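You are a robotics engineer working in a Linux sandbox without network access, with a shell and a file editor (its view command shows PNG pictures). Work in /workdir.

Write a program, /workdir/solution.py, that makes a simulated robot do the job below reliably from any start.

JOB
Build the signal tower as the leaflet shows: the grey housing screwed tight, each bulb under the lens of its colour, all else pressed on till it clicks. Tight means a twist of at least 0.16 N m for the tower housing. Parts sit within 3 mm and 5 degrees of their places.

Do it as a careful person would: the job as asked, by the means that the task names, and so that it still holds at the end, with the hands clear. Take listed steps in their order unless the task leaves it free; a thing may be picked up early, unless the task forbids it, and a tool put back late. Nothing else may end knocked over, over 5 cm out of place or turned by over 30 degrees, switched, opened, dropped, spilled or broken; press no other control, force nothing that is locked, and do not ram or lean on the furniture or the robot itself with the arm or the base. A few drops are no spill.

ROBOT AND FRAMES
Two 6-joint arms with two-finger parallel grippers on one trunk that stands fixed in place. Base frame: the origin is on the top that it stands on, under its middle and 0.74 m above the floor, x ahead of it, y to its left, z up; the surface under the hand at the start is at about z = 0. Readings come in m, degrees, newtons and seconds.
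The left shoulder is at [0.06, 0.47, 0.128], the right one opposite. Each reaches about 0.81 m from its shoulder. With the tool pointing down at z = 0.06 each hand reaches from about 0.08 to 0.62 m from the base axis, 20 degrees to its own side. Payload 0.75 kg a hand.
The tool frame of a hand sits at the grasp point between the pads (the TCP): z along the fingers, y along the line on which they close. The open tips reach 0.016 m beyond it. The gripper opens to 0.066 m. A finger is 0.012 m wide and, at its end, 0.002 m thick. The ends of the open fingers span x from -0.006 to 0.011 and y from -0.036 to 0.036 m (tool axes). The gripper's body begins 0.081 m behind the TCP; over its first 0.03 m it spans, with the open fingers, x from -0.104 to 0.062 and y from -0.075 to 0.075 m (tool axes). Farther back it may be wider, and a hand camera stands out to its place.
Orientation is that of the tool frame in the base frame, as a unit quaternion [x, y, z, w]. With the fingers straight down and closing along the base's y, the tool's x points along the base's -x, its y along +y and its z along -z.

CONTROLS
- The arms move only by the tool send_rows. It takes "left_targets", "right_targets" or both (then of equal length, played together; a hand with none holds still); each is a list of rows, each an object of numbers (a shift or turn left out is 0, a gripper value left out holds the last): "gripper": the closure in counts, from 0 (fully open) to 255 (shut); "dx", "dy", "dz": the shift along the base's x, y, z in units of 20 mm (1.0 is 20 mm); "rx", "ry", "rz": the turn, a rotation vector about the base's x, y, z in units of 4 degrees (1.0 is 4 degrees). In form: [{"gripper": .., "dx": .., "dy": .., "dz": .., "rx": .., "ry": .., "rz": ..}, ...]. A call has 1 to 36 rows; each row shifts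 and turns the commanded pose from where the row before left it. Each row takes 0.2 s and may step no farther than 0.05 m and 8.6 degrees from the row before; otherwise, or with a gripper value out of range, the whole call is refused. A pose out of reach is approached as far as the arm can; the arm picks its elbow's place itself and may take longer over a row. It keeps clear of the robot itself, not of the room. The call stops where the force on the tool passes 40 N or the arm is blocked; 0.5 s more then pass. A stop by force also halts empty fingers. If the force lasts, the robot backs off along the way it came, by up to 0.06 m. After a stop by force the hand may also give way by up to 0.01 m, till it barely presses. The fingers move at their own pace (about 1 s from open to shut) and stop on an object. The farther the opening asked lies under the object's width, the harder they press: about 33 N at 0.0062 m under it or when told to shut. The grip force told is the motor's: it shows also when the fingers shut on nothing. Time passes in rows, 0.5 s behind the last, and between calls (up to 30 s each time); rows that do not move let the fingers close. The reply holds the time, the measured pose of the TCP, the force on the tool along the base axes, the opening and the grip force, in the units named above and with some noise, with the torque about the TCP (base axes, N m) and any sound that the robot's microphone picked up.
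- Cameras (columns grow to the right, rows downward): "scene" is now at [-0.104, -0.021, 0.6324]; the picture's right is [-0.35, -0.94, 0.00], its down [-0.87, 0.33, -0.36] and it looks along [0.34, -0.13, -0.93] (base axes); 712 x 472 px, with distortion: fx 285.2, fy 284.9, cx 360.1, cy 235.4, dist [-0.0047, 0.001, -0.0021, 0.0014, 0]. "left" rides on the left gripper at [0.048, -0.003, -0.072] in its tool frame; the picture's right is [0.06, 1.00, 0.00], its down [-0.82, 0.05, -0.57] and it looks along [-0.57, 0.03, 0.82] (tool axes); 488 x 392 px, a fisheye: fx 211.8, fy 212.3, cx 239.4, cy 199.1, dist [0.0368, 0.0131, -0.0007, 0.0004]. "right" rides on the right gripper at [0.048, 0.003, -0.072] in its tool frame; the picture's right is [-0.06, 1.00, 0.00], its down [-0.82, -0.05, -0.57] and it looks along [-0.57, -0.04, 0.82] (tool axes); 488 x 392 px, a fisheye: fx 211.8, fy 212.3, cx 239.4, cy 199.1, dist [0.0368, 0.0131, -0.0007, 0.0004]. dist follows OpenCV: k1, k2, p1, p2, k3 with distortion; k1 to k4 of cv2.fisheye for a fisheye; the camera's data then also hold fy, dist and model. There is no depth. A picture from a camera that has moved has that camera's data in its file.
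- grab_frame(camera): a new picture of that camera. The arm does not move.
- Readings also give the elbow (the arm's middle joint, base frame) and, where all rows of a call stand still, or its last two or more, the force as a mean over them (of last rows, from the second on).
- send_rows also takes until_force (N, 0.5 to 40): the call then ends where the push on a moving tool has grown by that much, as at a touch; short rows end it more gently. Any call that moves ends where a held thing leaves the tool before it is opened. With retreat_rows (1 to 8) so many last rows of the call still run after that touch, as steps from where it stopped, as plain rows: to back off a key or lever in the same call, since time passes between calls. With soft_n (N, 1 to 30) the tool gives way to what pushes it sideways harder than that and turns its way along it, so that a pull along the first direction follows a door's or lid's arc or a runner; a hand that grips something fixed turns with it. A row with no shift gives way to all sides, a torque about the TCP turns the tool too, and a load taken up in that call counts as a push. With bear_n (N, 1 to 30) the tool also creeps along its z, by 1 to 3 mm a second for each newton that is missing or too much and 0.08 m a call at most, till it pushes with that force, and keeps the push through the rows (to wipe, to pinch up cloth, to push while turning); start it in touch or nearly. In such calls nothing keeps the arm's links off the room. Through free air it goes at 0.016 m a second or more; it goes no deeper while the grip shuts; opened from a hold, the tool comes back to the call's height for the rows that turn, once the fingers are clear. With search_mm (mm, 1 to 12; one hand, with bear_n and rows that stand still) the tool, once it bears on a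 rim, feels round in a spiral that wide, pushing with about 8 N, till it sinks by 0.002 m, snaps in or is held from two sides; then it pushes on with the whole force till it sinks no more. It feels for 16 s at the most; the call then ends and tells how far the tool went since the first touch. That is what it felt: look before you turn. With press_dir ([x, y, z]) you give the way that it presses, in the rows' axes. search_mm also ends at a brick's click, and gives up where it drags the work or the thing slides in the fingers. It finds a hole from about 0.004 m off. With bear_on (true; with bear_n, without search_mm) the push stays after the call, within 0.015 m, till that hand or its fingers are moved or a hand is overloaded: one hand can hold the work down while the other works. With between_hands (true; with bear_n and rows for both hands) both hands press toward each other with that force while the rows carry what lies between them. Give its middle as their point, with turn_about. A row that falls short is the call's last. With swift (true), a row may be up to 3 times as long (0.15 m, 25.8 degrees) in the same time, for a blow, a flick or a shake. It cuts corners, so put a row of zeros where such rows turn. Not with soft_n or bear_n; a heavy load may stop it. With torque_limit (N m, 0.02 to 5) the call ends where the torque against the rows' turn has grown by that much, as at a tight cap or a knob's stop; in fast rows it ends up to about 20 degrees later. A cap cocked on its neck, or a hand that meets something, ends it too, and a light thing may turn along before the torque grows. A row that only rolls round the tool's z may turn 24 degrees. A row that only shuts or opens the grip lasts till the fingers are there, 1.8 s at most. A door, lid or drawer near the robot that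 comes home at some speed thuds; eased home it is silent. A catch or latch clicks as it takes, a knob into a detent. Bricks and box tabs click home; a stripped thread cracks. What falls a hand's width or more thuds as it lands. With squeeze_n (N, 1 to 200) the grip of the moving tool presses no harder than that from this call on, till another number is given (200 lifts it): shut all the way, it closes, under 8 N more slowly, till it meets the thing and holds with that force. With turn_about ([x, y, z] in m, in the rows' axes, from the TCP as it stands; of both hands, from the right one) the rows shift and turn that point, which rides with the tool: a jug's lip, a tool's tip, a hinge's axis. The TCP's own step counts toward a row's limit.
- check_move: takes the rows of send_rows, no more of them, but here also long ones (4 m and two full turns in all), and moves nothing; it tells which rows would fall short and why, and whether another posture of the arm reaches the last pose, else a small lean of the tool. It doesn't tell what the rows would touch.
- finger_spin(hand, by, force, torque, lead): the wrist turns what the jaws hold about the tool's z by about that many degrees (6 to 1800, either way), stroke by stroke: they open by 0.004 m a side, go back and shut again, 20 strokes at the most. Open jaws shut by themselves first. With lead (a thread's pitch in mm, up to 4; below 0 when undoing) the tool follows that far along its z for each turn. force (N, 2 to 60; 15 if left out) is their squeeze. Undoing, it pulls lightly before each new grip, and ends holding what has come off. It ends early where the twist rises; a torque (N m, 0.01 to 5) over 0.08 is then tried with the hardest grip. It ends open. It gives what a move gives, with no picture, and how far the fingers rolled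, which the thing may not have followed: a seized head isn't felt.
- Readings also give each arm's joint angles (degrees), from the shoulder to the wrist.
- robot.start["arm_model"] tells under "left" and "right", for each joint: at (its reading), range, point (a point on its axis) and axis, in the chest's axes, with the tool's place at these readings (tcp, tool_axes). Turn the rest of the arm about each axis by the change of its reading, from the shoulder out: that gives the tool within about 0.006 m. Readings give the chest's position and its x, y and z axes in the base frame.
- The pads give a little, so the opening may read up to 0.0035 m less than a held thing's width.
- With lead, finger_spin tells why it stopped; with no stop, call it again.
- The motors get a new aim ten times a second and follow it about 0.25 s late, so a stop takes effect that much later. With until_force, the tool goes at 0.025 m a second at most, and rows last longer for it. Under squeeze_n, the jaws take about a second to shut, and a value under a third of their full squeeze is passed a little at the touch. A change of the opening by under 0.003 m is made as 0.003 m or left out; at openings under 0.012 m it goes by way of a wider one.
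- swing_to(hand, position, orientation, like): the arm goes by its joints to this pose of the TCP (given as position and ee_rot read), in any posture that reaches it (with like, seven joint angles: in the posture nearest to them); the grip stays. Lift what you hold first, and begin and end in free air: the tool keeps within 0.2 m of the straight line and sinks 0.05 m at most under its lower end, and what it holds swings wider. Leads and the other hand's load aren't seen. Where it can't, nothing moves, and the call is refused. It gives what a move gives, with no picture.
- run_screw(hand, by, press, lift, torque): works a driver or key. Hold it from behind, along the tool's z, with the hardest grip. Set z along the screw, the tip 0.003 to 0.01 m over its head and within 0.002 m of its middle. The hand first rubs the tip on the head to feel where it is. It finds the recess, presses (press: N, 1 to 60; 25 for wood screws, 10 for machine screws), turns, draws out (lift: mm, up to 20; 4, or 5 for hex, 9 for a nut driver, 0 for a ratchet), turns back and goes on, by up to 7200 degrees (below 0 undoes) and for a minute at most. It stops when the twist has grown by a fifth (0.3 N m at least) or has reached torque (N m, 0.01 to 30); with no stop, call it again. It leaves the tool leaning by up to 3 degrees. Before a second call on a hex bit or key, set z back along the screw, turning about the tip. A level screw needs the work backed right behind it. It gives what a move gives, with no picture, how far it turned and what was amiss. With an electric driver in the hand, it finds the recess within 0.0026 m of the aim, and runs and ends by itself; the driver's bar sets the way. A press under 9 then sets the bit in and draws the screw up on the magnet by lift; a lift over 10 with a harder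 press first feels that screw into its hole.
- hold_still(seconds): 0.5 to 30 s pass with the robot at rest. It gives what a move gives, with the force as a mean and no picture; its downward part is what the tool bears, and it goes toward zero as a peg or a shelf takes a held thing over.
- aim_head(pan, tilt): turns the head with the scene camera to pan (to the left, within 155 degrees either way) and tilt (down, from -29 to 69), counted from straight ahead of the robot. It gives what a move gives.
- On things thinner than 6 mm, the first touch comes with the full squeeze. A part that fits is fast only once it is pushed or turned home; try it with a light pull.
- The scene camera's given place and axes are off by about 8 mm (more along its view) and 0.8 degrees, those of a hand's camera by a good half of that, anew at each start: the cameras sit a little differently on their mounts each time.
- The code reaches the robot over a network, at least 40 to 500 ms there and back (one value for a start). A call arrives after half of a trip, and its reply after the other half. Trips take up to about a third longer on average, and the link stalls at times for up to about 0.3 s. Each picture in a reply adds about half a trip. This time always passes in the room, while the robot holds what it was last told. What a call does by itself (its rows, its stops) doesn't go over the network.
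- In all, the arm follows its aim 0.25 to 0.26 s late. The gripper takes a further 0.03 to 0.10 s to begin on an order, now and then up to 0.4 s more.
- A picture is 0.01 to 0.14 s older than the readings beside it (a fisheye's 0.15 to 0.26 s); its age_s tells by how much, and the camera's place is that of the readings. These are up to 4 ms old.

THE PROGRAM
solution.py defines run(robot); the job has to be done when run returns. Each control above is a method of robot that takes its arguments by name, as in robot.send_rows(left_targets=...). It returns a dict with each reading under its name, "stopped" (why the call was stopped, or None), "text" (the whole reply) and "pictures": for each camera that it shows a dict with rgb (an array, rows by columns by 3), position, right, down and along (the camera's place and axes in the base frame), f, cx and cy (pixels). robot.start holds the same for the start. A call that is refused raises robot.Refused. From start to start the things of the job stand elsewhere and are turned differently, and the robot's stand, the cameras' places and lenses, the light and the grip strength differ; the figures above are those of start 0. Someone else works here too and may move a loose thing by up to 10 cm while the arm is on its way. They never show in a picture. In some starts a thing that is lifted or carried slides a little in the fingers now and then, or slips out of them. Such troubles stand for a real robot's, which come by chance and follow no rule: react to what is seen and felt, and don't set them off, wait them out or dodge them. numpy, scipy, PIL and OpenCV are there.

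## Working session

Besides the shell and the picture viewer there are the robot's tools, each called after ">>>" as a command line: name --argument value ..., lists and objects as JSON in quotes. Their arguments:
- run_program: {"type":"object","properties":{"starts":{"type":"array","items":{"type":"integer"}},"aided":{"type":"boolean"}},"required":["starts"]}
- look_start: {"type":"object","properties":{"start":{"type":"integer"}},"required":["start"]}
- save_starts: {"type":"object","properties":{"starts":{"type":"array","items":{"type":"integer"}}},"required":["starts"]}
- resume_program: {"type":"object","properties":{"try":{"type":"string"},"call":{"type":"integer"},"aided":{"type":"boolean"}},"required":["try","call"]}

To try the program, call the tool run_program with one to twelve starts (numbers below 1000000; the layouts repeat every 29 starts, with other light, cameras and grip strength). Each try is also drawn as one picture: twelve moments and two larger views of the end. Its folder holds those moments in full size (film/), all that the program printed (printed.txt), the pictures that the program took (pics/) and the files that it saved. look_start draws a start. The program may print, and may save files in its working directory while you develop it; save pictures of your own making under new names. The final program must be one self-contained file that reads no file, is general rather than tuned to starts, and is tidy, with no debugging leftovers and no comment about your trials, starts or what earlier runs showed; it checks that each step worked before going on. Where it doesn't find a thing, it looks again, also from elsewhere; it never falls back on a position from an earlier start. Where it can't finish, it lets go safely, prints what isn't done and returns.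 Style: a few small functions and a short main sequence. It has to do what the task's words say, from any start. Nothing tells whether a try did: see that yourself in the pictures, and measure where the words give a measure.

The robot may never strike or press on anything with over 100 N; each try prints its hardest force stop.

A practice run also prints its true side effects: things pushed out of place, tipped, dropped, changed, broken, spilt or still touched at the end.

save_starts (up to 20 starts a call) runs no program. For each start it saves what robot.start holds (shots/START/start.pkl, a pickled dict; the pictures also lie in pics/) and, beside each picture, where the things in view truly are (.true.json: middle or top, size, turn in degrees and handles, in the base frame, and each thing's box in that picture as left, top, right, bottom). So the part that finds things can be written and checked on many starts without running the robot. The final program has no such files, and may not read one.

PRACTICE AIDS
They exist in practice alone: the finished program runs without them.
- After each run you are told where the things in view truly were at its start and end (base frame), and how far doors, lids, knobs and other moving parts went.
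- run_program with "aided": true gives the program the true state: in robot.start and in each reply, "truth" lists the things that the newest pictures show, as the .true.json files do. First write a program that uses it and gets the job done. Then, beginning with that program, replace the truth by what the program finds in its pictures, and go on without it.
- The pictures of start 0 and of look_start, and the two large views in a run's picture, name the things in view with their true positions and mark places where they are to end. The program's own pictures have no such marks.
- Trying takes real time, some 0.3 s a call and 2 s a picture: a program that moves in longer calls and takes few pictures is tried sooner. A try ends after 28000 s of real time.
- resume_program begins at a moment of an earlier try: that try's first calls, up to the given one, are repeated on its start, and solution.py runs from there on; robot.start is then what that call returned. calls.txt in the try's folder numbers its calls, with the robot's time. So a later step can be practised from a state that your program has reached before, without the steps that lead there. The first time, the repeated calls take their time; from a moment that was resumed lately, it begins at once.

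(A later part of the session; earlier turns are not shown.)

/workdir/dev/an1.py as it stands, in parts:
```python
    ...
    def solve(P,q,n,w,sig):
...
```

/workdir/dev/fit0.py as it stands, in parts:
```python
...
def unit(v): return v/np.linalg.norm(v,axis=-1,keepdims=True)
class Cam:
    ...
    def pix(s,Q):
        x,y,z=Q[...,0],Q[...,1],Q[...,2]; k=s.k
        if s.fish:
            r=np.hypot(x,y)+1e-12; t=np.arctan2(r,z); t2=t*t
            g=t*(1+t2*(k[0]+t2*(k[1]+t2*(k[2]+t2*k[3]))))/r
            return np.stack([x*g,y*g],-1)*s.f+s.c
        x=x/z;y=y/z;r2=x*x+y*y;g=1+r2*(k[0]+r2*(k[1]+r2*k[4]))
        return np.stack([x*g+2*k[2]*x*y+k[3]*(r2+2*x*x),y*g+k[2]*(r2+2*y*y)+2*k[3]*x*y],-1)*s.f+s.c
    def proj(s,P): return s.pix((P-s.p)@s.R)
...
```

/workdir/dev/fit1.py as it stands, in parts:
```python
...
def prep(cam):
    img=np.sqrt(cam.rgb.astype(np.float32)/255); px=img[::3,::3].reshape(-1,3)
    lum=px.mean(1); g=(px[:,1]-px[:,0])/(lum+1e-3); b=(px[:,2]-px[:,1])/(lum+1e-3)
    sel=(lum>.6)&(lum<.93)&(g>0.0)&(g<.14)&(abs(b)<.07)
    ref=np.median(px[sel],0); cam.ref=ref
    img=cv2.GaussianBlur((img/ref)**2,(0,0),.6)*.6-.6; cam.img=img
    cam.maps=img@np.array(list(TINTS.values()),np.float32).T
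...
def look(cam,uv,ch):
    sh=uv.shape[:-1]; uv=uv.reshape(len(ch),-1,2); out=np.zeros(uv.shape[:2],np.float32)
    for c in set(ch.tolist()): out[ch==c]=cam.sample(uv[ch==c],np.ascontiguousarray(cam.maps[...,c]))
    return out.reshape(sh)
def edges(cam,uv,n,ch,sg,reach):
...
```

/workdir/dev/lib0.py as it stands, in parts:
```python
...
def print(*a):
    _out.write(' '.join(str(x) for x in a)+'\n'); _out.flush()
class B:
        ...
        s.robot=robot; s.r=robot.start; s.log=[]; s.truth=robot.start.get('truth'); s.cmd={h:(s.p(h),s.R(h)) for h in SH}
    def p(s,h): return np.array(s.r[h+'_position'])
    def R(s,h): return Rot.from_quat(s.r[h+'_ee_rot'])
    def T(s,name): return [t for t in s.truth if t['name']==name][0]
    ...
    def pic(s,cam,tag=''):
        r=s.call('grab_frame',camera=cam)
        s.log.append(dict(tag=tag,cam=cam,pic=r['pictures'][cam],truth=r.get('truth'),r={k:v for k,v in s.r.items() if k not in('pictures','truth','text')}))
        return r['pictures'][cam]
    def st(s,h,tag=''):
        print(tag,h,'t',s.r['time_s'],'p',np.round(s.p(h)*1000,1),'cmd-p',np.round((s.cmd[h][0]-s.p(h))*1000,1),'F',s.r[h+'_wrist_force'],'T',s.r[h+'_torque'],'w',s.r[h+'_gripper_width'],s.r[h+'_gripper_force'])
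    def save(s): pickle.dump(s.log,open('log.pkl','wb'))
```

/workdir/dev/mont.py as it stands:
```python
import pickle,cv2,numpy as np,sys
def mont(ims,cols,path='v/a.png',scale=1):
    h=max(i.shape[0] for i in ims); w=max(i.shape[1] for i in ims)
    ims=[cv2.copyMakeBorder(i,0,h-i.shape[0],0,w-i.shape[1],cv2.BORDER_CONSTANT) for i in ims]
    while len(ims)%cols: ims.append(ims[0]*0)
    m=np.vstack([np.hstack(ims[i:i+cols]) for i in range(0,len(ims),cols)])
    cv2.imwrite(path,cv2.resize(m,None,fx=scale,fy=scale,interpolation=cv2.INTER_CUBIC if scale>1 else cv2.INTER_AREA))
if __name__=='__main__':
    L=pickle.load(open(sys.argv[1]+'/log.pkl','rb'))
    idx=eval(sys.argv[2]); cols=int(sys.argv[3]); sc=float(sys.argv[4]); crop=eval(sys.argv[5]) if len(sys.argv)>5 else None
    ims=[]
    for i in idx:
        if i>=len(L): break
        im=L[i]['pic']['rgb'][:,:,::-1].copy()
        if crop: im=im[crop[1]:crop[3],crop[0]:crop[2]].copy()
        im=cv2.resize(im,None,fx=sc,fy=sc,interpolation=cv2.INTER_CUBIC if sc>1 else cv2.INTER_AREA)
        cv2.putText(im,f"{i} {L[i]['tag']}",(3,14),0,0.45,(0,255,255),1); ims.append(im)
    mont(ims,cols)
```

```bash
cd /workdir; cut -c1-330 runs/007_start1/out.txt
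```

```text
pose [0.25, -0.3, 0.12] [ 42. -16. 128.   0.  68.   0.] lag [ 0.36 -1.39  0.06 -0.11 -0.22 -0.3 ]
3 [ 0.43  0.28 -0.87  0.17  0.36  0.74] [-4.9, -5.3, -2.2] [0.13, -0.24, 0.0]
0 [-0.25 -1.25 -0.04 -0.21 -0.48 -0.41] [6.7, 5.8, 0.4] [-0.13, 0.23, -0.04]
-3 [-0.08 -1.58  0.24 -0.23 -0.56 -0.22] [5.4, 4.7, 1.3] [-0.12, 0.2, -0.07]
0 [-0.02  0.19 -0.65  0.19  0.27  0.03] [-5.2, -3.8, -2.2] [0.14, -0.24, 0.03]
0.5 [-0.09  0.08 -0.62  0.14  0.18  0.17] [-4.7, -5.3, -2.4] [0.12, -0.19, 0.06]
1 [ 0.27  0.15 -0.73 -0.1   0.25  0.34] [-4.3, -4.6, -2.6] [0.13, -0.22, 0.01]
0.5 [-0.13 -0.56  0.01 -0.28 -0.15 -0.18] [3.2, 1.7, 3.8] [-0.16, 0.23, -0.05]
0 [-0.04 -1.04 -0.01 -0.05 -0.03 -0.  ] [5.0, 3.3, 0.6] [-0.01, 0.08, 0.0]
-0.5 [-0.02 -1.37  0.05 -0.27 -0.24 -0.21] [5.6, 5.5, 0.3] [-0.13, 0.21, 0.0]
-1 [-0.31 -1.58  0.12 -0.08 -0.22 -0.41] [5.5, 6.2, -0.4] [-0.11, 0.24, 0.0]
-1.5 [-0.38 -1.45  0.24 -0.01 -0.54 -0.34] [5.2, 5.7, 1.0] [-0.12, 0.21, -0.09]
-1.5 [-0.25 -1.42  0.19 -0.12 -0.48 -0.16] [4.9, 4.6, 1.3] [-0.12, 0.23, -0.03]
-1.5 [-0.34 -1.34  0.1   0.04 -0.4  -0.32] [4.5, 5.1, 0.1] [-0.11, 0.21, -0.04]
pose [0.25, -0.02, 0.12] [67. 28. 71.  0. 81. -0.] lag [ 0.05 -0.13 -0.88  0.23  0.31  0.06]
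3 [ 0.09 -0.11 -0.92  0.23  0.5   0.12] [-4.5, -12.4, -1.4] [0.21, -0.16, 0.01]
0 [-0.25 -3.01  0.31 -0.1  -0.54 -0.28] [5.9, 13.3, -0.4] [-0.23, 0.17, -0.03]
-3 [ 0.05 -2.93  0.2  -0.27 -0.25 -0.03] [6.1, 12.6, 0.7] [-0.2, 0.11, -0.04]
0 [ 0.24 -0.42 -0.53  0.07  0.22  0.28] [-4.7, -11.0, -2.1] [0.2, -0.14, 0.03]
0.5 [ 0.27 -0.27 -0.65  0.05  0.34  0.39] [-5.2, -11.7, -1.5] [0.25, -0.15, 0.06]
1 [ 0.37 -0.18 -0.84 -0.1   0.41  0.75] [-4.1, -10.4, -2.6] [0.25, -0.14, -0.02]
0.5 [-0.05 -0.74 -0.21 -0.12 -0.06  0.09] [0.6, 1.9, 2.0] [-0.23, 0.17, -0.03]
0 [-0.09 -1.23  0.23 -0.1  -0.59 -0.28] [2.5, 3.5, 1.3] [-0.14, 0.14, -0.03]
-0.5 [ 0.01 -1.75  0.01 -0.35 -0.23  0.2 ] [3.8, 8.9, 1.5] [-0.2, 0.16, -0.03]
-1 [-0.08 -2.22 -0.03 -0.26 -0.16 -0.17] [4.6, 10.4, 1.2] [-0.25, 0.15, -0.01]
-1.5 [ 0.02 -2.76  0.27 -0.39 -0.51 -0.13] [4.7, 12.3, 0.2] [-0.25, 0.13, -0.04]
-1.5 [ 0.02 -2.68  0.08 -0.23 -0.36  0.09] [5.5, 12.4, 0.6] [-0.2, 0.18, -0.08]
-1.5 [ 0.06 -2.69  0.16 -0.23 -0.42  0.12] [4.4, 10.8, -0.4] [-0.18, 0.13, -0.05]
pose [0.25, 0.0, 0.22] [68. 16. 73. -0. 71.  0.] lag [ 0.2  -2.63 -0.12  0.08 -0.57  0.28]
3 [ 0.11 -0.13 -1.13  0.19  0.46  0.03] [-4.0, -11.0, -5.0] [0.2, -0.13, 0.01]
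0 [-0.24 -2.6  -0.2  -0.13 -0.   -0.22] [5.5, 13.5, 1.7] [-0.24, 0.18, 0.01]
-3 [-0.3  -2.31 -0.46 -0.11  0.   -0.24] [5.3, 12.0, 2.6] [-0.19, 0.15, -0.03]
0 [ 0.05 -0.01 -1.09  0.49  0.36 -0.03] [-4.5, -10.0, -4.6] [0.24, -0.17, 0.03]
0.5 [ 0.08 -0.17 -0.93  0.44  0.46  0.12] [-3.3, -10.2, -4.8] [0.23, -0.19, 0.02]
1 [ 0.17 -0.27 -0.7   0.12  0.24  0.12] [-3.0, -9.8, -3.8] [0.22, -0.16, 0.0]
0.5 [-0.2  -0.78 -0.19 -0.   -0.26 -0.25] [-1.8, -4.3, -1.1] [-0.03, 0.1, -0.01]
0 [ 0.   -1.3   0.02 -0.51 -0.32 -0.04] [2.2, 6.8, 3.8] [-0.22, 0.16, -0.04]
-0.5 [-0.12 -1.86  0.21 -0.26 -0.64 -0.19] [3.3, 8.1, 3.9] [-0.23, 0.19, -0.02]
-1 [-0.   -2.36 -0.03 -0.27 -0.4  -0.09] [5.6, 11.8, 3.5] [-0.26, 0.17, 0.0]
-1.5 [-0.24 -2.55  0.    0.04 -0.48 -0.49] [4.7, 12.7, 4.1] [-0.24, 0.14, -0.04]
-1.5 [-0.26 -2.49 -0.11  0.21 -0.39 -0.54] [5.0, 11.9, 2.7] [-0.26, 0.16, 0.0]
-1.5 [-0.24 -2.46 -0.1   0.2  -0.43 -0.52] [3.8, 9.9, 2.5] [-0.15, 0.11, -0.03]
pose [0.2, -0.05, 0.14] [ 91.  13. 105. -56.  65. -74.] lag [ 0.2  -2.38  0.15 -0.47 -0.11 -0.58]
3 [ 0.23 -0.13 -0.54  0.1   0.29  0.35] [2.1, -8.5, -0.3] [0.14, 0.07, 0.22]
0 [-0.26 -2.42  0.33 -0.6  -0.57  0.05] [-1.1, 9.1, -2.2] [-0.12, -0.04, -0.19]
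-3 [-0.14 -2.13 -0.06 -0.29 -0.17 -0.23] [-0.6, 10.0, -1.1] [-0.12, -0.05, -0.23]
0 [ 0.11  0.08 -0.94  0.09  0.23  0.03] [0.7, -8.2, -0.6] [0.14, 0.06, 0.27]
0.5 [ 0.27  0.19 -1.03 -0.13  0.63  0.22] [1.1, -8.3, 0.5] [0.16, 0.05, 0.26]
1 [ 0.17 -0.12 -0.7  -0.1   0.36  0.47] [1.1, -8.9, -0.1] [0.11, 0.06, 0.27]
0.5 [-0.18 -0.74 -0.09 -0.33 -0.22  0.01] [-1.0, 2.6, 1.6] [-0.11, 0.01, -0.17]
0 [-0.14 -1.24 -0.05 -0.28 -0.16 -0.44] [-1.4, 5.5, 0.8] [-0.13, 0.0, -0.27]
-0.5 [-0.14 -1.68  0.31 -0.64 -0.48 -0.12] [-0.5, 6.5, 1.0] [-0.14, -0.05, -0.28]
-1 [-0.11 -2.16 -0.07 -0.51 -0.14 -0.31] [-0.3, 10.7, -1.9] [-0.1, -0.02, -0.24]
-1.5 [-0.17 -2.28  0.01 -0.39 -0.15 -0.17] [-1.7, 10.2, -2.1] [-0.14, -0.03, -0.24]
-1.5 [-0.15 -2.16 -0.16 -0.3   0.03 -0.18] [-1.7, 10.1, -1.4] [-0.14, -0.06, -0.26]
-1.5 [-0.08 -2.12 -0.2  -0.29  0.09 -0.14] [-1.5, 7.9, -1.4] [-0.11, -0.04, -0.27]
hover right t 76.2 p [ 168.9 -221.    59.2] cmd-p [1.1 1.  0.8] F [-0.6, -1.1, 3.0] T [0.04, -0.04, -0.06] w 0.0 23.8
   >> ["stopped in row 11 (right hand): the force on the tool changed by as much as was asked; the commanded pose now lies on the row's line, as far along as the tool got"]
touch right t 79.2 p [ 169.2 -219.4   17.9] cmd-p [  0.8  -0.6 -17.9] F [-1.8, -4.1, -0.6] T [0.22, -0.14, 0.01] w 0.0 23.3
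still right t 80.3 p [ 169.2 -219.3   18. ] cmd-p [  0.8  -0.7 -18. ] F [-0.8, -3.2, -0.1] T [0.11, -0.04, -0.02] w 0.0 23.8
   >> ['stopped in row 4 (right hand): the force on the tool passed its limit at 53 N (the readings are from after the stop); the commanded pose is now the measured one']
bear15 right t 81.7 p [ 170.7 -219.5   18.2] cmd-p [0. 0. 0.] F [-0.6, -2.4, -0.7] T [0.12, -0.11, 0.02] w 0.0 0.1
still right t 82.9 p [ 169.9 -219.3   18.2] cmd-p [ 0.8 -0.2  0. ] F [0.1, -2.1, -1.1] T [0.12, -0.11, 0.09] w 0.0 0.1
   >> ['stopped in row 4 (right hand): the force on the tool passed its limit at 47 N (the readings are from after the stop); the commanded pose is now the measured one']
bear30 right t 84.5 p [ 170.3 -218.3   17.8] cmd-p [0. 0. 0.] F [0.3, -0.2, 5.8] T [-0.06, -0.05, 0.04] w 0.0 0.2
still right t 85.7 p [ 170.  -218.4   18. ] cmd-p [ 0.3  0.1 -0.2] F [0.1, 0.2, -2.6] T [0.26, -0.15, -0.01] w 0.0 0.0
up right t 86.9 p [ 169.2 -220.5   51.8] cmd-p [1.1 2.2 6. ] F [0.9, 0.4, -6.5] T [0.24, -0.08, 0.04] w 0.0 0.0
down right t 87.9 p [ 171.3 -215.4   35.7] cmd-p [-1.  -2.9 -7.9] F [0.4, 0.8, 4.2] T [-0.19, 0.15, -0.04] w 0.0 0.0
push right t 88.8 p [ 171.  -215.5   30.2] cmd-p [-0.7 -2.8 -6.4] F [-0.5, 0.9, 3.9] T [-0.19, 0.13, -0.04] w 0.0 0.1
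push right t 89.8 p [ 171.3 -215.    25.4] cmd-p [-1.  -3.3 -5.6] F [0.6, 0.9, 4.5] T [-0.24, 0.12, 0.01] w 0.0 0.0
push right t 90.8 p [ 171.2 -215.1   21.9] cmd-p [-0.9 -3.2 -6.1] F [1.3, 0.8, 4.9] T [-0.23, 0.12, -0.02] w 0.0 0.0
push right t 91.8 p [ 170.9 -215.7   18.5] cmd-p [-0.6 -2.6 -6.7] F [-0.1, 0.6, 4.4] T [-0.25, 0.16, -0.01] w 0.0 0.0
push right t 92.7 p [ 170.8 -215.9   17.9] cmd-p [ -0.5  -2.4 -10.1] F [-1.7, -3.8, 24.8] T [-0.59, 0.33, 0.07] w 0.0 0.2
   >> ['stopped in row 1 (right hand): the force on the tool passed its limit at 45 N (the readings are from after the stop); the commanded pose is now the measured one']
push right t 94.0 p [ 170.8 -216.    18. ] cmd-p [0. 0. 0.] F [0.2, -2.6, 2.7] T [0.2, -0.04, 0.01] w 0.0 0.1
push right t 94.9 p [ 170.7 -215.9   18. ] cmd-p [ 0.1 -0.1 -4. ] F [-1.8, -4.5, 19.1] T [-0.61, 0.24, 0.0] w 0.0 0.0
push right t 95.9 p [ 170.6 -216.    17.9] cmd-p [ 0.2  0.  -7.9] F [-3.4, -7.7, 31.2] T [-0.79, 0.32, -0.01] w 0.0 0.1
   >> ['stopped in row 1 (right hand): the force on the tool passed its limit at 48 N (the readings are from after the stop); the commanded pose is now the measured one']
push right t 97.0 p [ 170.8 -216.1   18. ] cmd-p [0. 0. 0.] F [-1.5, -1.3, 4.2] T [0.14, -0.11, 0.0] w 0.0 0.0
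push right t 98.0 p [ 170.7 -216.    18.1] cmd-p [ 0.1 -0.1 -4.1] F [-2.8, -5.1, 12.0] T [-0.5, 0.16, 0.04] w 0.0 0.0
push right t 99.0 p [ 170.7 -216.    17.9] cmd-p [ 0.1 -0.1 -7.9] F [-1.7, -8.5, 30.2] T [-0.76, 0.33, 0.01] w 0.0 0.0
   >> ['stopped in row 1 (right hand): the force on the tool passed its limit at 52 N (the readings are from after the stop); the commanded pose is now the measured one']
push right t 100.1 p [ 170.8 -216.1   18.1] cmd-p [0. 0. 0.] F [-1.0, -2.0, 0.2] T [0.23, -0.15, 0.04] w 0.0 0.1
push right t 101.1 p [ 170.6 -215.9   18.2] cmd-p [ 0.2 -0.2 -4.1] F [-2.0, -2.7, 6.1] T [-0.33, 0.14, -0.01] w 0.0 0.1
push right t 102.0 p [ 170.5 -215.9   17.9] cmd-p [ 0.3 -0.2 -7.8] F [-2.3, -7.6, 33.2] T [-0.81, 0.34, 0.0] w 0.0 0.1
up right t 103.2 p [ 170.5 -218.9   60.4] cmd-p [0.3 2.8 9.7] F [0.9, 1.1, -5.3] T [0.23, -0.06, -0.04] w 0.0 0.0
0 right t 105.0 p [ 170.6 -218.1   62.5] cmd-p [0.2 2.  7.6] F [2.3, 2.8, -3.8] T [-0.02, 0.08, 0.06] w 0.066 0.0
50 right t 106.5 p [ 170.5 -217.8   62.8] cmd-p [0.3 1.7 7.3] F [0.3, 2.1, -4.6] T [0.05, -0.09, 0.03] w 0.0529 0.0
100 right t 108.1 p [ 170.8 -218.    63.3] cmd-p [0.  1.9 6.8] F [0.0, 0.8, -5.7] T [0.24, -0.16, -0.03] w 0.04 0.1
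150 right t 109.7 p [ 171.6 -217.7   63.6] cmd-p [-0.8  1.6  6.5] F [1.3, 1.4, -4.4] T [0.17, -0.02, -0.02] w 0.027 0.1
200 right t 111.2 p [ 171.5 -217.7   63.9] cmd-p [-0.7  1.6  6.2] F [0.3, 1.0, -4.6] T [0.22, -0.13, 0.03] w 0.0139 0.0
230 right t 112.8 p [ 171.1 -217.3   64.1] cmd-p [-0.3  1.2  6. ] F [2.6, 4.4, -1.8] T [-0.25, 0.1, 0.03] w 0.006 0.0
255 right t 114.3 p [ 171.1 -217.2   64.3] cmd-p [-0.3  1.1  5.8] F [0.9, 1.4, -2.7] T [0.09, -0.06, 0.01] w 0.0 26.0
```

```bash
cd /workdir; python3 - <<'EOF'
import sys; sys.path.insert(0,'dev')
from mont import *
L=pickle.load(open('runs/007_start1/log.pkl','rb'))
ims=[]
for i in (0,4):
    im=L[i]['pic']['rgb'][130:392,60:420,::-1]
    im=cv2.resize((255*(im/255.)**.55).astype('uint8'),None,fx=2.2,fy=2.2,interpolation=cv2.INTER_CUBIC)
    for x in range(60,420,40): cv2.putText(im,str(x),(int((x-60)*2.2),10),0,.35,(0,0,255)); cv2.line(im,(int((x-60+.5)*2.2),0),(int((x-60+.5)*2.2),600),(0,160,255),1)
    for y in range(140,392,40): cv2.putText(im,str(y),(0,int((y-130)*2.2)),0,.35,(0,0,255)); cv2.line(im,(0,int((y-130+.5)*2.2)),(800,int((y-130+.5)*2.2)),(0,160,255),1)
    ims.append(im)
mont(ims,2)
from scipy.spatial.transform import Rotation as Rot
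for s in (0,1,2):
  d=pickle.load(open(f'shots/{s}/start.pkl','rb'))
  for h in ('left','right'):
    p=d['pictures'][h]; R=Rot.from_quat(d[h+'_ee_rot']).as_matrix()
    print(h,np.round(R.T@(p['position']-d[h+'_position']),4),np.round(R.T@p['right'],3),np.round(R.T@p['along'],3),p['f'],p['cx'],p['cy'],p['dist'])
EOF
```

```text
left [ 0.0486 -0.0021 -0.0707] [0.058 0.998 0.   ] [-0.573  0.033  0.819] 211.8 239.4 199.1 [ 0.0368  0.0131 -0.0007  0.0004]
right [ 0.0473  0.0031 -0.0723] [-0.061  0.998  0.001] [-0.573 -0.036  0.819] 211.8 239.4 199.1 [ 0.0368  0.0131 -0.0007  0.0004]
left [ 0.0487 -0.0017 -0.0706] [0.06  0.998 0.001] [-0.575  0.034  0.817] 211.8 239.4 199.1 [ 0.0368  0.0131 -0.0007  0.0004]
right [ 0.0463  0.003  -0.0707] [-0.06   0.998 -0.001] [-0.576 -0.034  0.817] 211.8 239.4 199.1 [ 0.0368  0.0131 -0.0007  0.0004]
left [ 0.0471 -0.0018 -0.071 ] [0.06  0.998 0.   ] [-0.573  0.035  0.819] 211.8 239.4 199.1 [ 0.0368  0.0131 -0.0007  0.0004]
right [ 0.0475  0.0026 -0.0721] [-0.06   0.998  0.   ] [-0.574 -0.035  0.818] 211.8 239.4 199.1 [ 0.0368  0.0131 -0.0007  0.0004]
```

View /workdir/v/a.png

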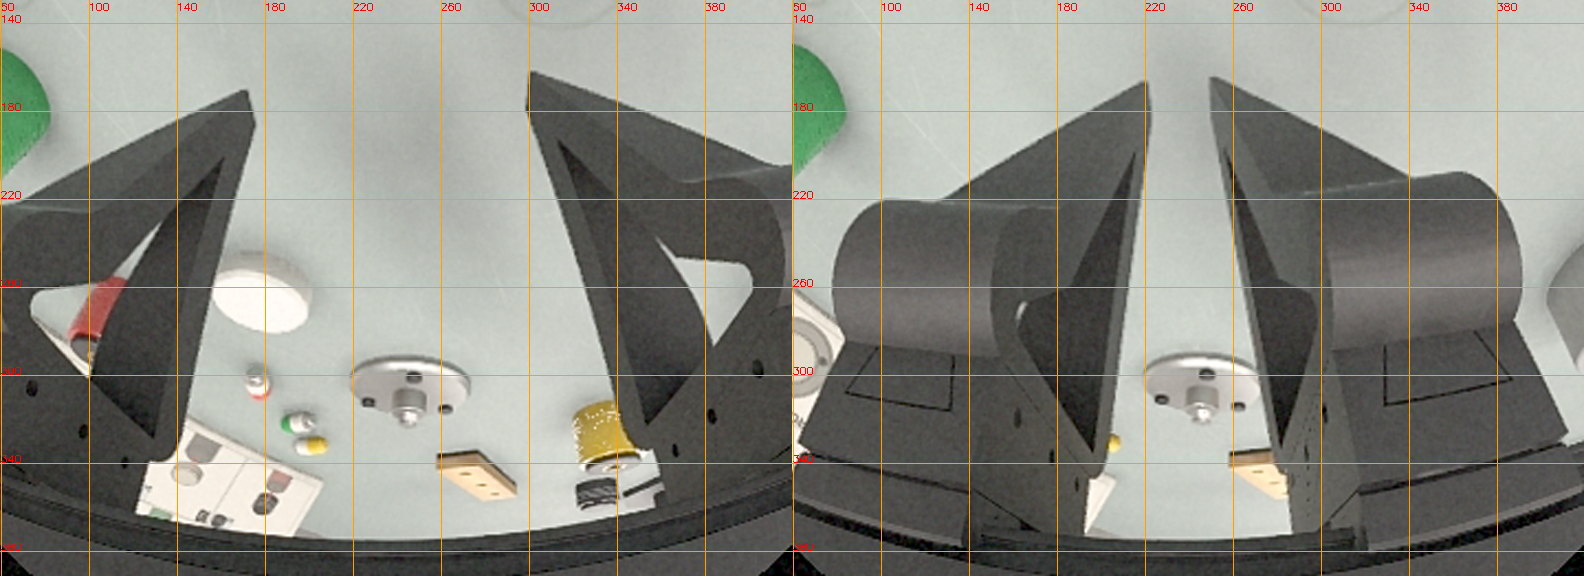

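```bash
cd /workdir/dev; cat > fing.py <<'EOF'
from fit1 import *
from scipy.optimize import least_squares
from mont import mont
np.set_printoptions(suppress=True,linewidth=200)
def toolcam(pic,r,h):
    c=Cam(pic); R=Rot.from_quat(r[h+'_ee_rot']).as_matrix(); c.p=R.T@(c.p-r[h+'_position']); c.R=R.T@c.R; prep(c); c.w=r[h+'_gripper_width']; return c
L=pickle.load(open('../runs/007_start1/log.pkl','rb'))
cs=[toolcam(l['pic'],l['r'],'right') for l in L]
obs={'B':[(66.3,220.4),(410.4,203.6),(126.8,220.4),(340.4,210.4)],'A':[(170.9,170.4),(300.9,161.8),(220.9,166.3),(250.4,164.5)],'C':[(175.4,185.9),(298.6,178.1),(223.1,181.8),(249.5,179.5)],'D':[(140.4,335),(345,329.5),(201.3,342.2),(281.3,342.2)]}
def res(x):
    r=[]
    for i,k in enumerate(obs):
        for (c,s),uv in zip(((cs[0],-1),(cs[0],1),(cs[4],-1),(cs[4],1)),obs[k]):
            P=x[3*i:3*i+3]*[1,s,1]+[0,s*c.w/2+x[12],0]; r+=list(c.proj(P)-uv)
    return r
o=least_squares(res,np.r_[np.zeros(13)]); F=o.x[:12].reshape(4,3); print(np.round(o.x*1000,1),np.round(o.fun,1))
def pts(F,w):
    P=[];T=[];I=[]
    for s in(-1,1):
        for i,(a,b,n) in enumerate(((.1,.95,14),(.3,.7,3),(.04,.6,14))):
            t=np.linspace(a,b,n)[:,None]; A=F[i]*[1,s,1]+[0,s*w/2,0];B=F[i+1]*[1,s,1]+[0,s*w/2,0]
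            P.append(A+(B-A)*t);T.append(np.tile(unit(B-A)*-s,(n,1)))
    return np.vstack(P),np.vstack(T)
def projm(c,P,m): return c.pix((P-c.p-m[:3])@(Rot.from_rotvec(m[3:]).as_matrix()@c.R))
groups=[cs[:6]]
for s in range(32):
    d=pickle.load(open(f'../shots/{s}/start.pkl','rb'))
    for h in('left','right'): groups.append([toolcam(d['pictures'][h],d,h)])
M=np.zeros((len(groups),6)); sig=np.array([.003]*3+[.006]*3)
for reach in(14,10,6,4,2,2,2):
    AA=[];bb=[];q=[]
    for g,m in zip(groups,M):
        Js=[];Ks=[];rs=[];ws=[]
        for c in g:
            P,T=pts(F,c.w); uv=projm(c,P,m); t=unit(projm(c,P+T*1e-4,m)-uv); n=np.c_[t[:,1],-t[:,0]]
            off,w=edges(c,uv,n,np.full(len(P),3),np.ones(len(P)),reach)
            Js.append(np.array([((projm(c,P,m+e*1e-6)-uv)*n).sum(1)*1e6 for e in np.eye(6)]).T)
            Ks.append(np.array([((projm(c,pts(F+e.reshape(4,3)*1e-6,c.w)[0],m)-uv)*n).sum(1)*1e6 for e in np.eye(12)]).T); rs.append(off);ws.append(w)
        J,K,off,w=[np.concatenate(a) for a in(Js,Ks,rs,ws)]; r=off*0
        for it in range(4):
            W=w/(1+(r/(reach/4))**2)/.5**2; d=np.linalg.solve(J.T@(J*W[:,None])+np.diag(1/sig**2),J.T@(W*off)-m/sig**2); r=off-J@d
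        m+=d; q.append(W.mean()/4)
        if q[-1]>.6:
            sw=np.sqrt(W); Ja=np.vstack([J*sw[:,None],np.diag(1/sig)]); Q=np.eye(len(Ja))-Ja@np.linalg.pinv(Ja)
            AA.append(Q@np.vstack([K*sw[:,None],np.zeros((6,12))])); bb.append(Q@np.r_[r*sw,-m/sig])
    if reach<=6:
        A=np.vstack(AA);b=np.concatenate(bb); F=F+np.linalg.solve(A.T@A+np.eye(12)/.001**2,A.T@b).reshape(4,3)
print(np.round(F*1000,2)); print(np.round(q,2)); ok=np.array(q)>.6
print('mean',np.round(M[ok].mean(0)*1000,2),'sd',np.round(M[ok].std(0)*1000,2),'max',np.round(abs(M[ok]).max(0)*1000,1)); print(np.round(M[0]*1000,1))
Pt=np.array([g[0].p for g in groups]); print('corr',[np.corrcoef(Pt[1::2,k][ok[1::2]],M[1::2,k][ok[1::2]])[0,1] for k in range(3)],Pt[1::2].std(0))
EOF
python3 fing.py
```

```text
[ 10.5  23.9 -27.5   0.1   0.4  24.4  -8.7  -0.2  23.9 -38.2   8.5 -45.1  -2.1] [ 0.  -0.2  0.1  0.5 -0.  -0.3 -0.   0.   0.3 -0.8  0.5  0.4  0.   0.1 -0.1  0.2  0.2 -1.4  0.6 -0.1  0.6  0.2  0.3  1.1 -0.4  0.7 -0.3  1.6 -0.7 -0.3 -0.5 -1.8]
[[ 15.09  23.13 -26.93]
 [  5.71   1.    21.63]
 [ -3.61   0.1   19.33]
 [-29.08   7.28 -48.96]]
[0.63 0.92 0.25 0.91 0.87 0.26 0.9  0.84 0.9  0.31 0.92 0.09 0.69 0.87 0.85 0.42 0.57 0.07 0.42 0.89 0.92 0.08 0.82 0.92 0.92 0.42 0.05 0.86 0.91 0.39 0.54 0.24 0.24 0.78 0.22 0.92 0.36 0.1  0.88
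 0.88 0.89 0.87 0.89 0.84 0.87 0.83 0.91 0.34 0.86 0.02 0.89 0.28 0.11 0.83 0.85 0.21 0.84 0.67 0.5  0.9  0.25 0.91 0.88 0.9  0.9 ]
mean [-0.61  0.3   1.22 -1.2  -1.1   0.  ] sd [3.78 2.32 4.68 3.68 3.86 4.13] max [ 9.3  5.2 10.2  8.7  7.9  9.2]
[ 7.2  2.6 -5.9 -1.5 -4.1  6.9]
corr [np.float64(-0.01239061122604274), np.float64(-0.5019045318855232), np.float64(-0.3217430970574432)] [0.00084486 0.0009515  0.00017997]
```

```bash
cd /workdir/dev; python3 - <<'EOF'
s=open('fing.py').read()
s=s.replace("for reach in(14,10,6,4,2,2,2):","""F=np.array([[15,23.1,-30],[5.7,1,18],[-3.6,.1,16],[-29,7.3,-52]])/1000
g_=np.arange(-16,16.1,1.5)/1000; G=np.stack(np.meshgrid(g_,g_,g_),-1).reshape(-1,3)
for g,m in zip(groups,M):
    c=g[0]; P,T=pts(F,c.w); uv=c.proj(P); t=unit(c.proj(P+T*1e-4)-uv); n=np.c_[t[:,1],-t[:,0]]
    q=c.proj(P[:,None]-G); ch=np.full(len(P),3)
    sc=np.clip((look(c,q-3*n[:,None],ch)-look(c,q+3*n[:,None],ch))/.3,-.3,1).mean(0); m[:3]=G[sc.argmax()]
for reach in(6,4,4,2,2,2,2,2,2):""")
s=s.replace("        A=np.vstack(AA);b=np.concatenate(bb); F=F+np.linalg.solve(A.T@A+np.eye(12)/.001**2,A.T@b).reshape(4,3)","        A=np.vstack(AA);b=np.concatenate(bb); F=F+np.linalg.solve(A.T@A+np.eye(12)/.001**2,A.T@b).reshape(4,3)")
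open('fing.py','w').write(s)
EOF
python3 fing.py
```

```text
[ 10.5  23.9 -27.5   0.1   0.4  24.4  -8.7  -0.2  23.9 -38.2   8.5 -45.1  -2.1] [ 0.  -0.2  0.1  0.5 -0.  -0.3 -0.   0.   0.3 -0.8  0.5  0.4  0.   0.1 -0.1  0.2  0.2 -1.4  0.6 -0.1  0.6  0.2  0.3  1.1 -0.4  0.7 -0.3  1.6 -0.7 -0.3 -0.5 -1.8]
[[ 17.75  21.93 -30.06]
 [  8.55   0.63  17.23]
 [ -0.96  -0.09  15.47]
 [-26.18   6.94 -53.05]]
[0.7  0.92 0.86 0.88 0.87 0.9  0.92 0.85 0.94 0.85 0.93 0.9  0.94 0.86 0.88 0.87 0.89 0.84 0.82 0.93 0.93 0.88 0.83 0.91 0.91 0.88 0.9  0.88 0.91 0.93 0.92 0.94 0.89 0.82 0.86 0.88 0.93 0.91 0.93
 0.91 0.89 0.91 0.88 0.82 0.89 0.86 0.93 0.85 0.84 0.86 0.93 0.87 0.92 0.84 0.86 0.87 0.87 0.89 0.89 0.9  0.92 0.89 0.87 0.91 0.89]
mean [-0.    0.45 -0.   -1.13  0.03 -0.15] sd [4.31 2.73 5.45 3.52 4.22 4.  ] max [ 9.7  7.7 14.3  8.5  9.1 10.6]
[ 9.2  2.3 -9.7 -4.  -1.3  6.7]
corr [np.float64(-0.14753566114334904), np.float64(-0.5035849682279729), np.float64(-0.11383805417062307)] [0.00084486 0.0009515  0.00017997]
```

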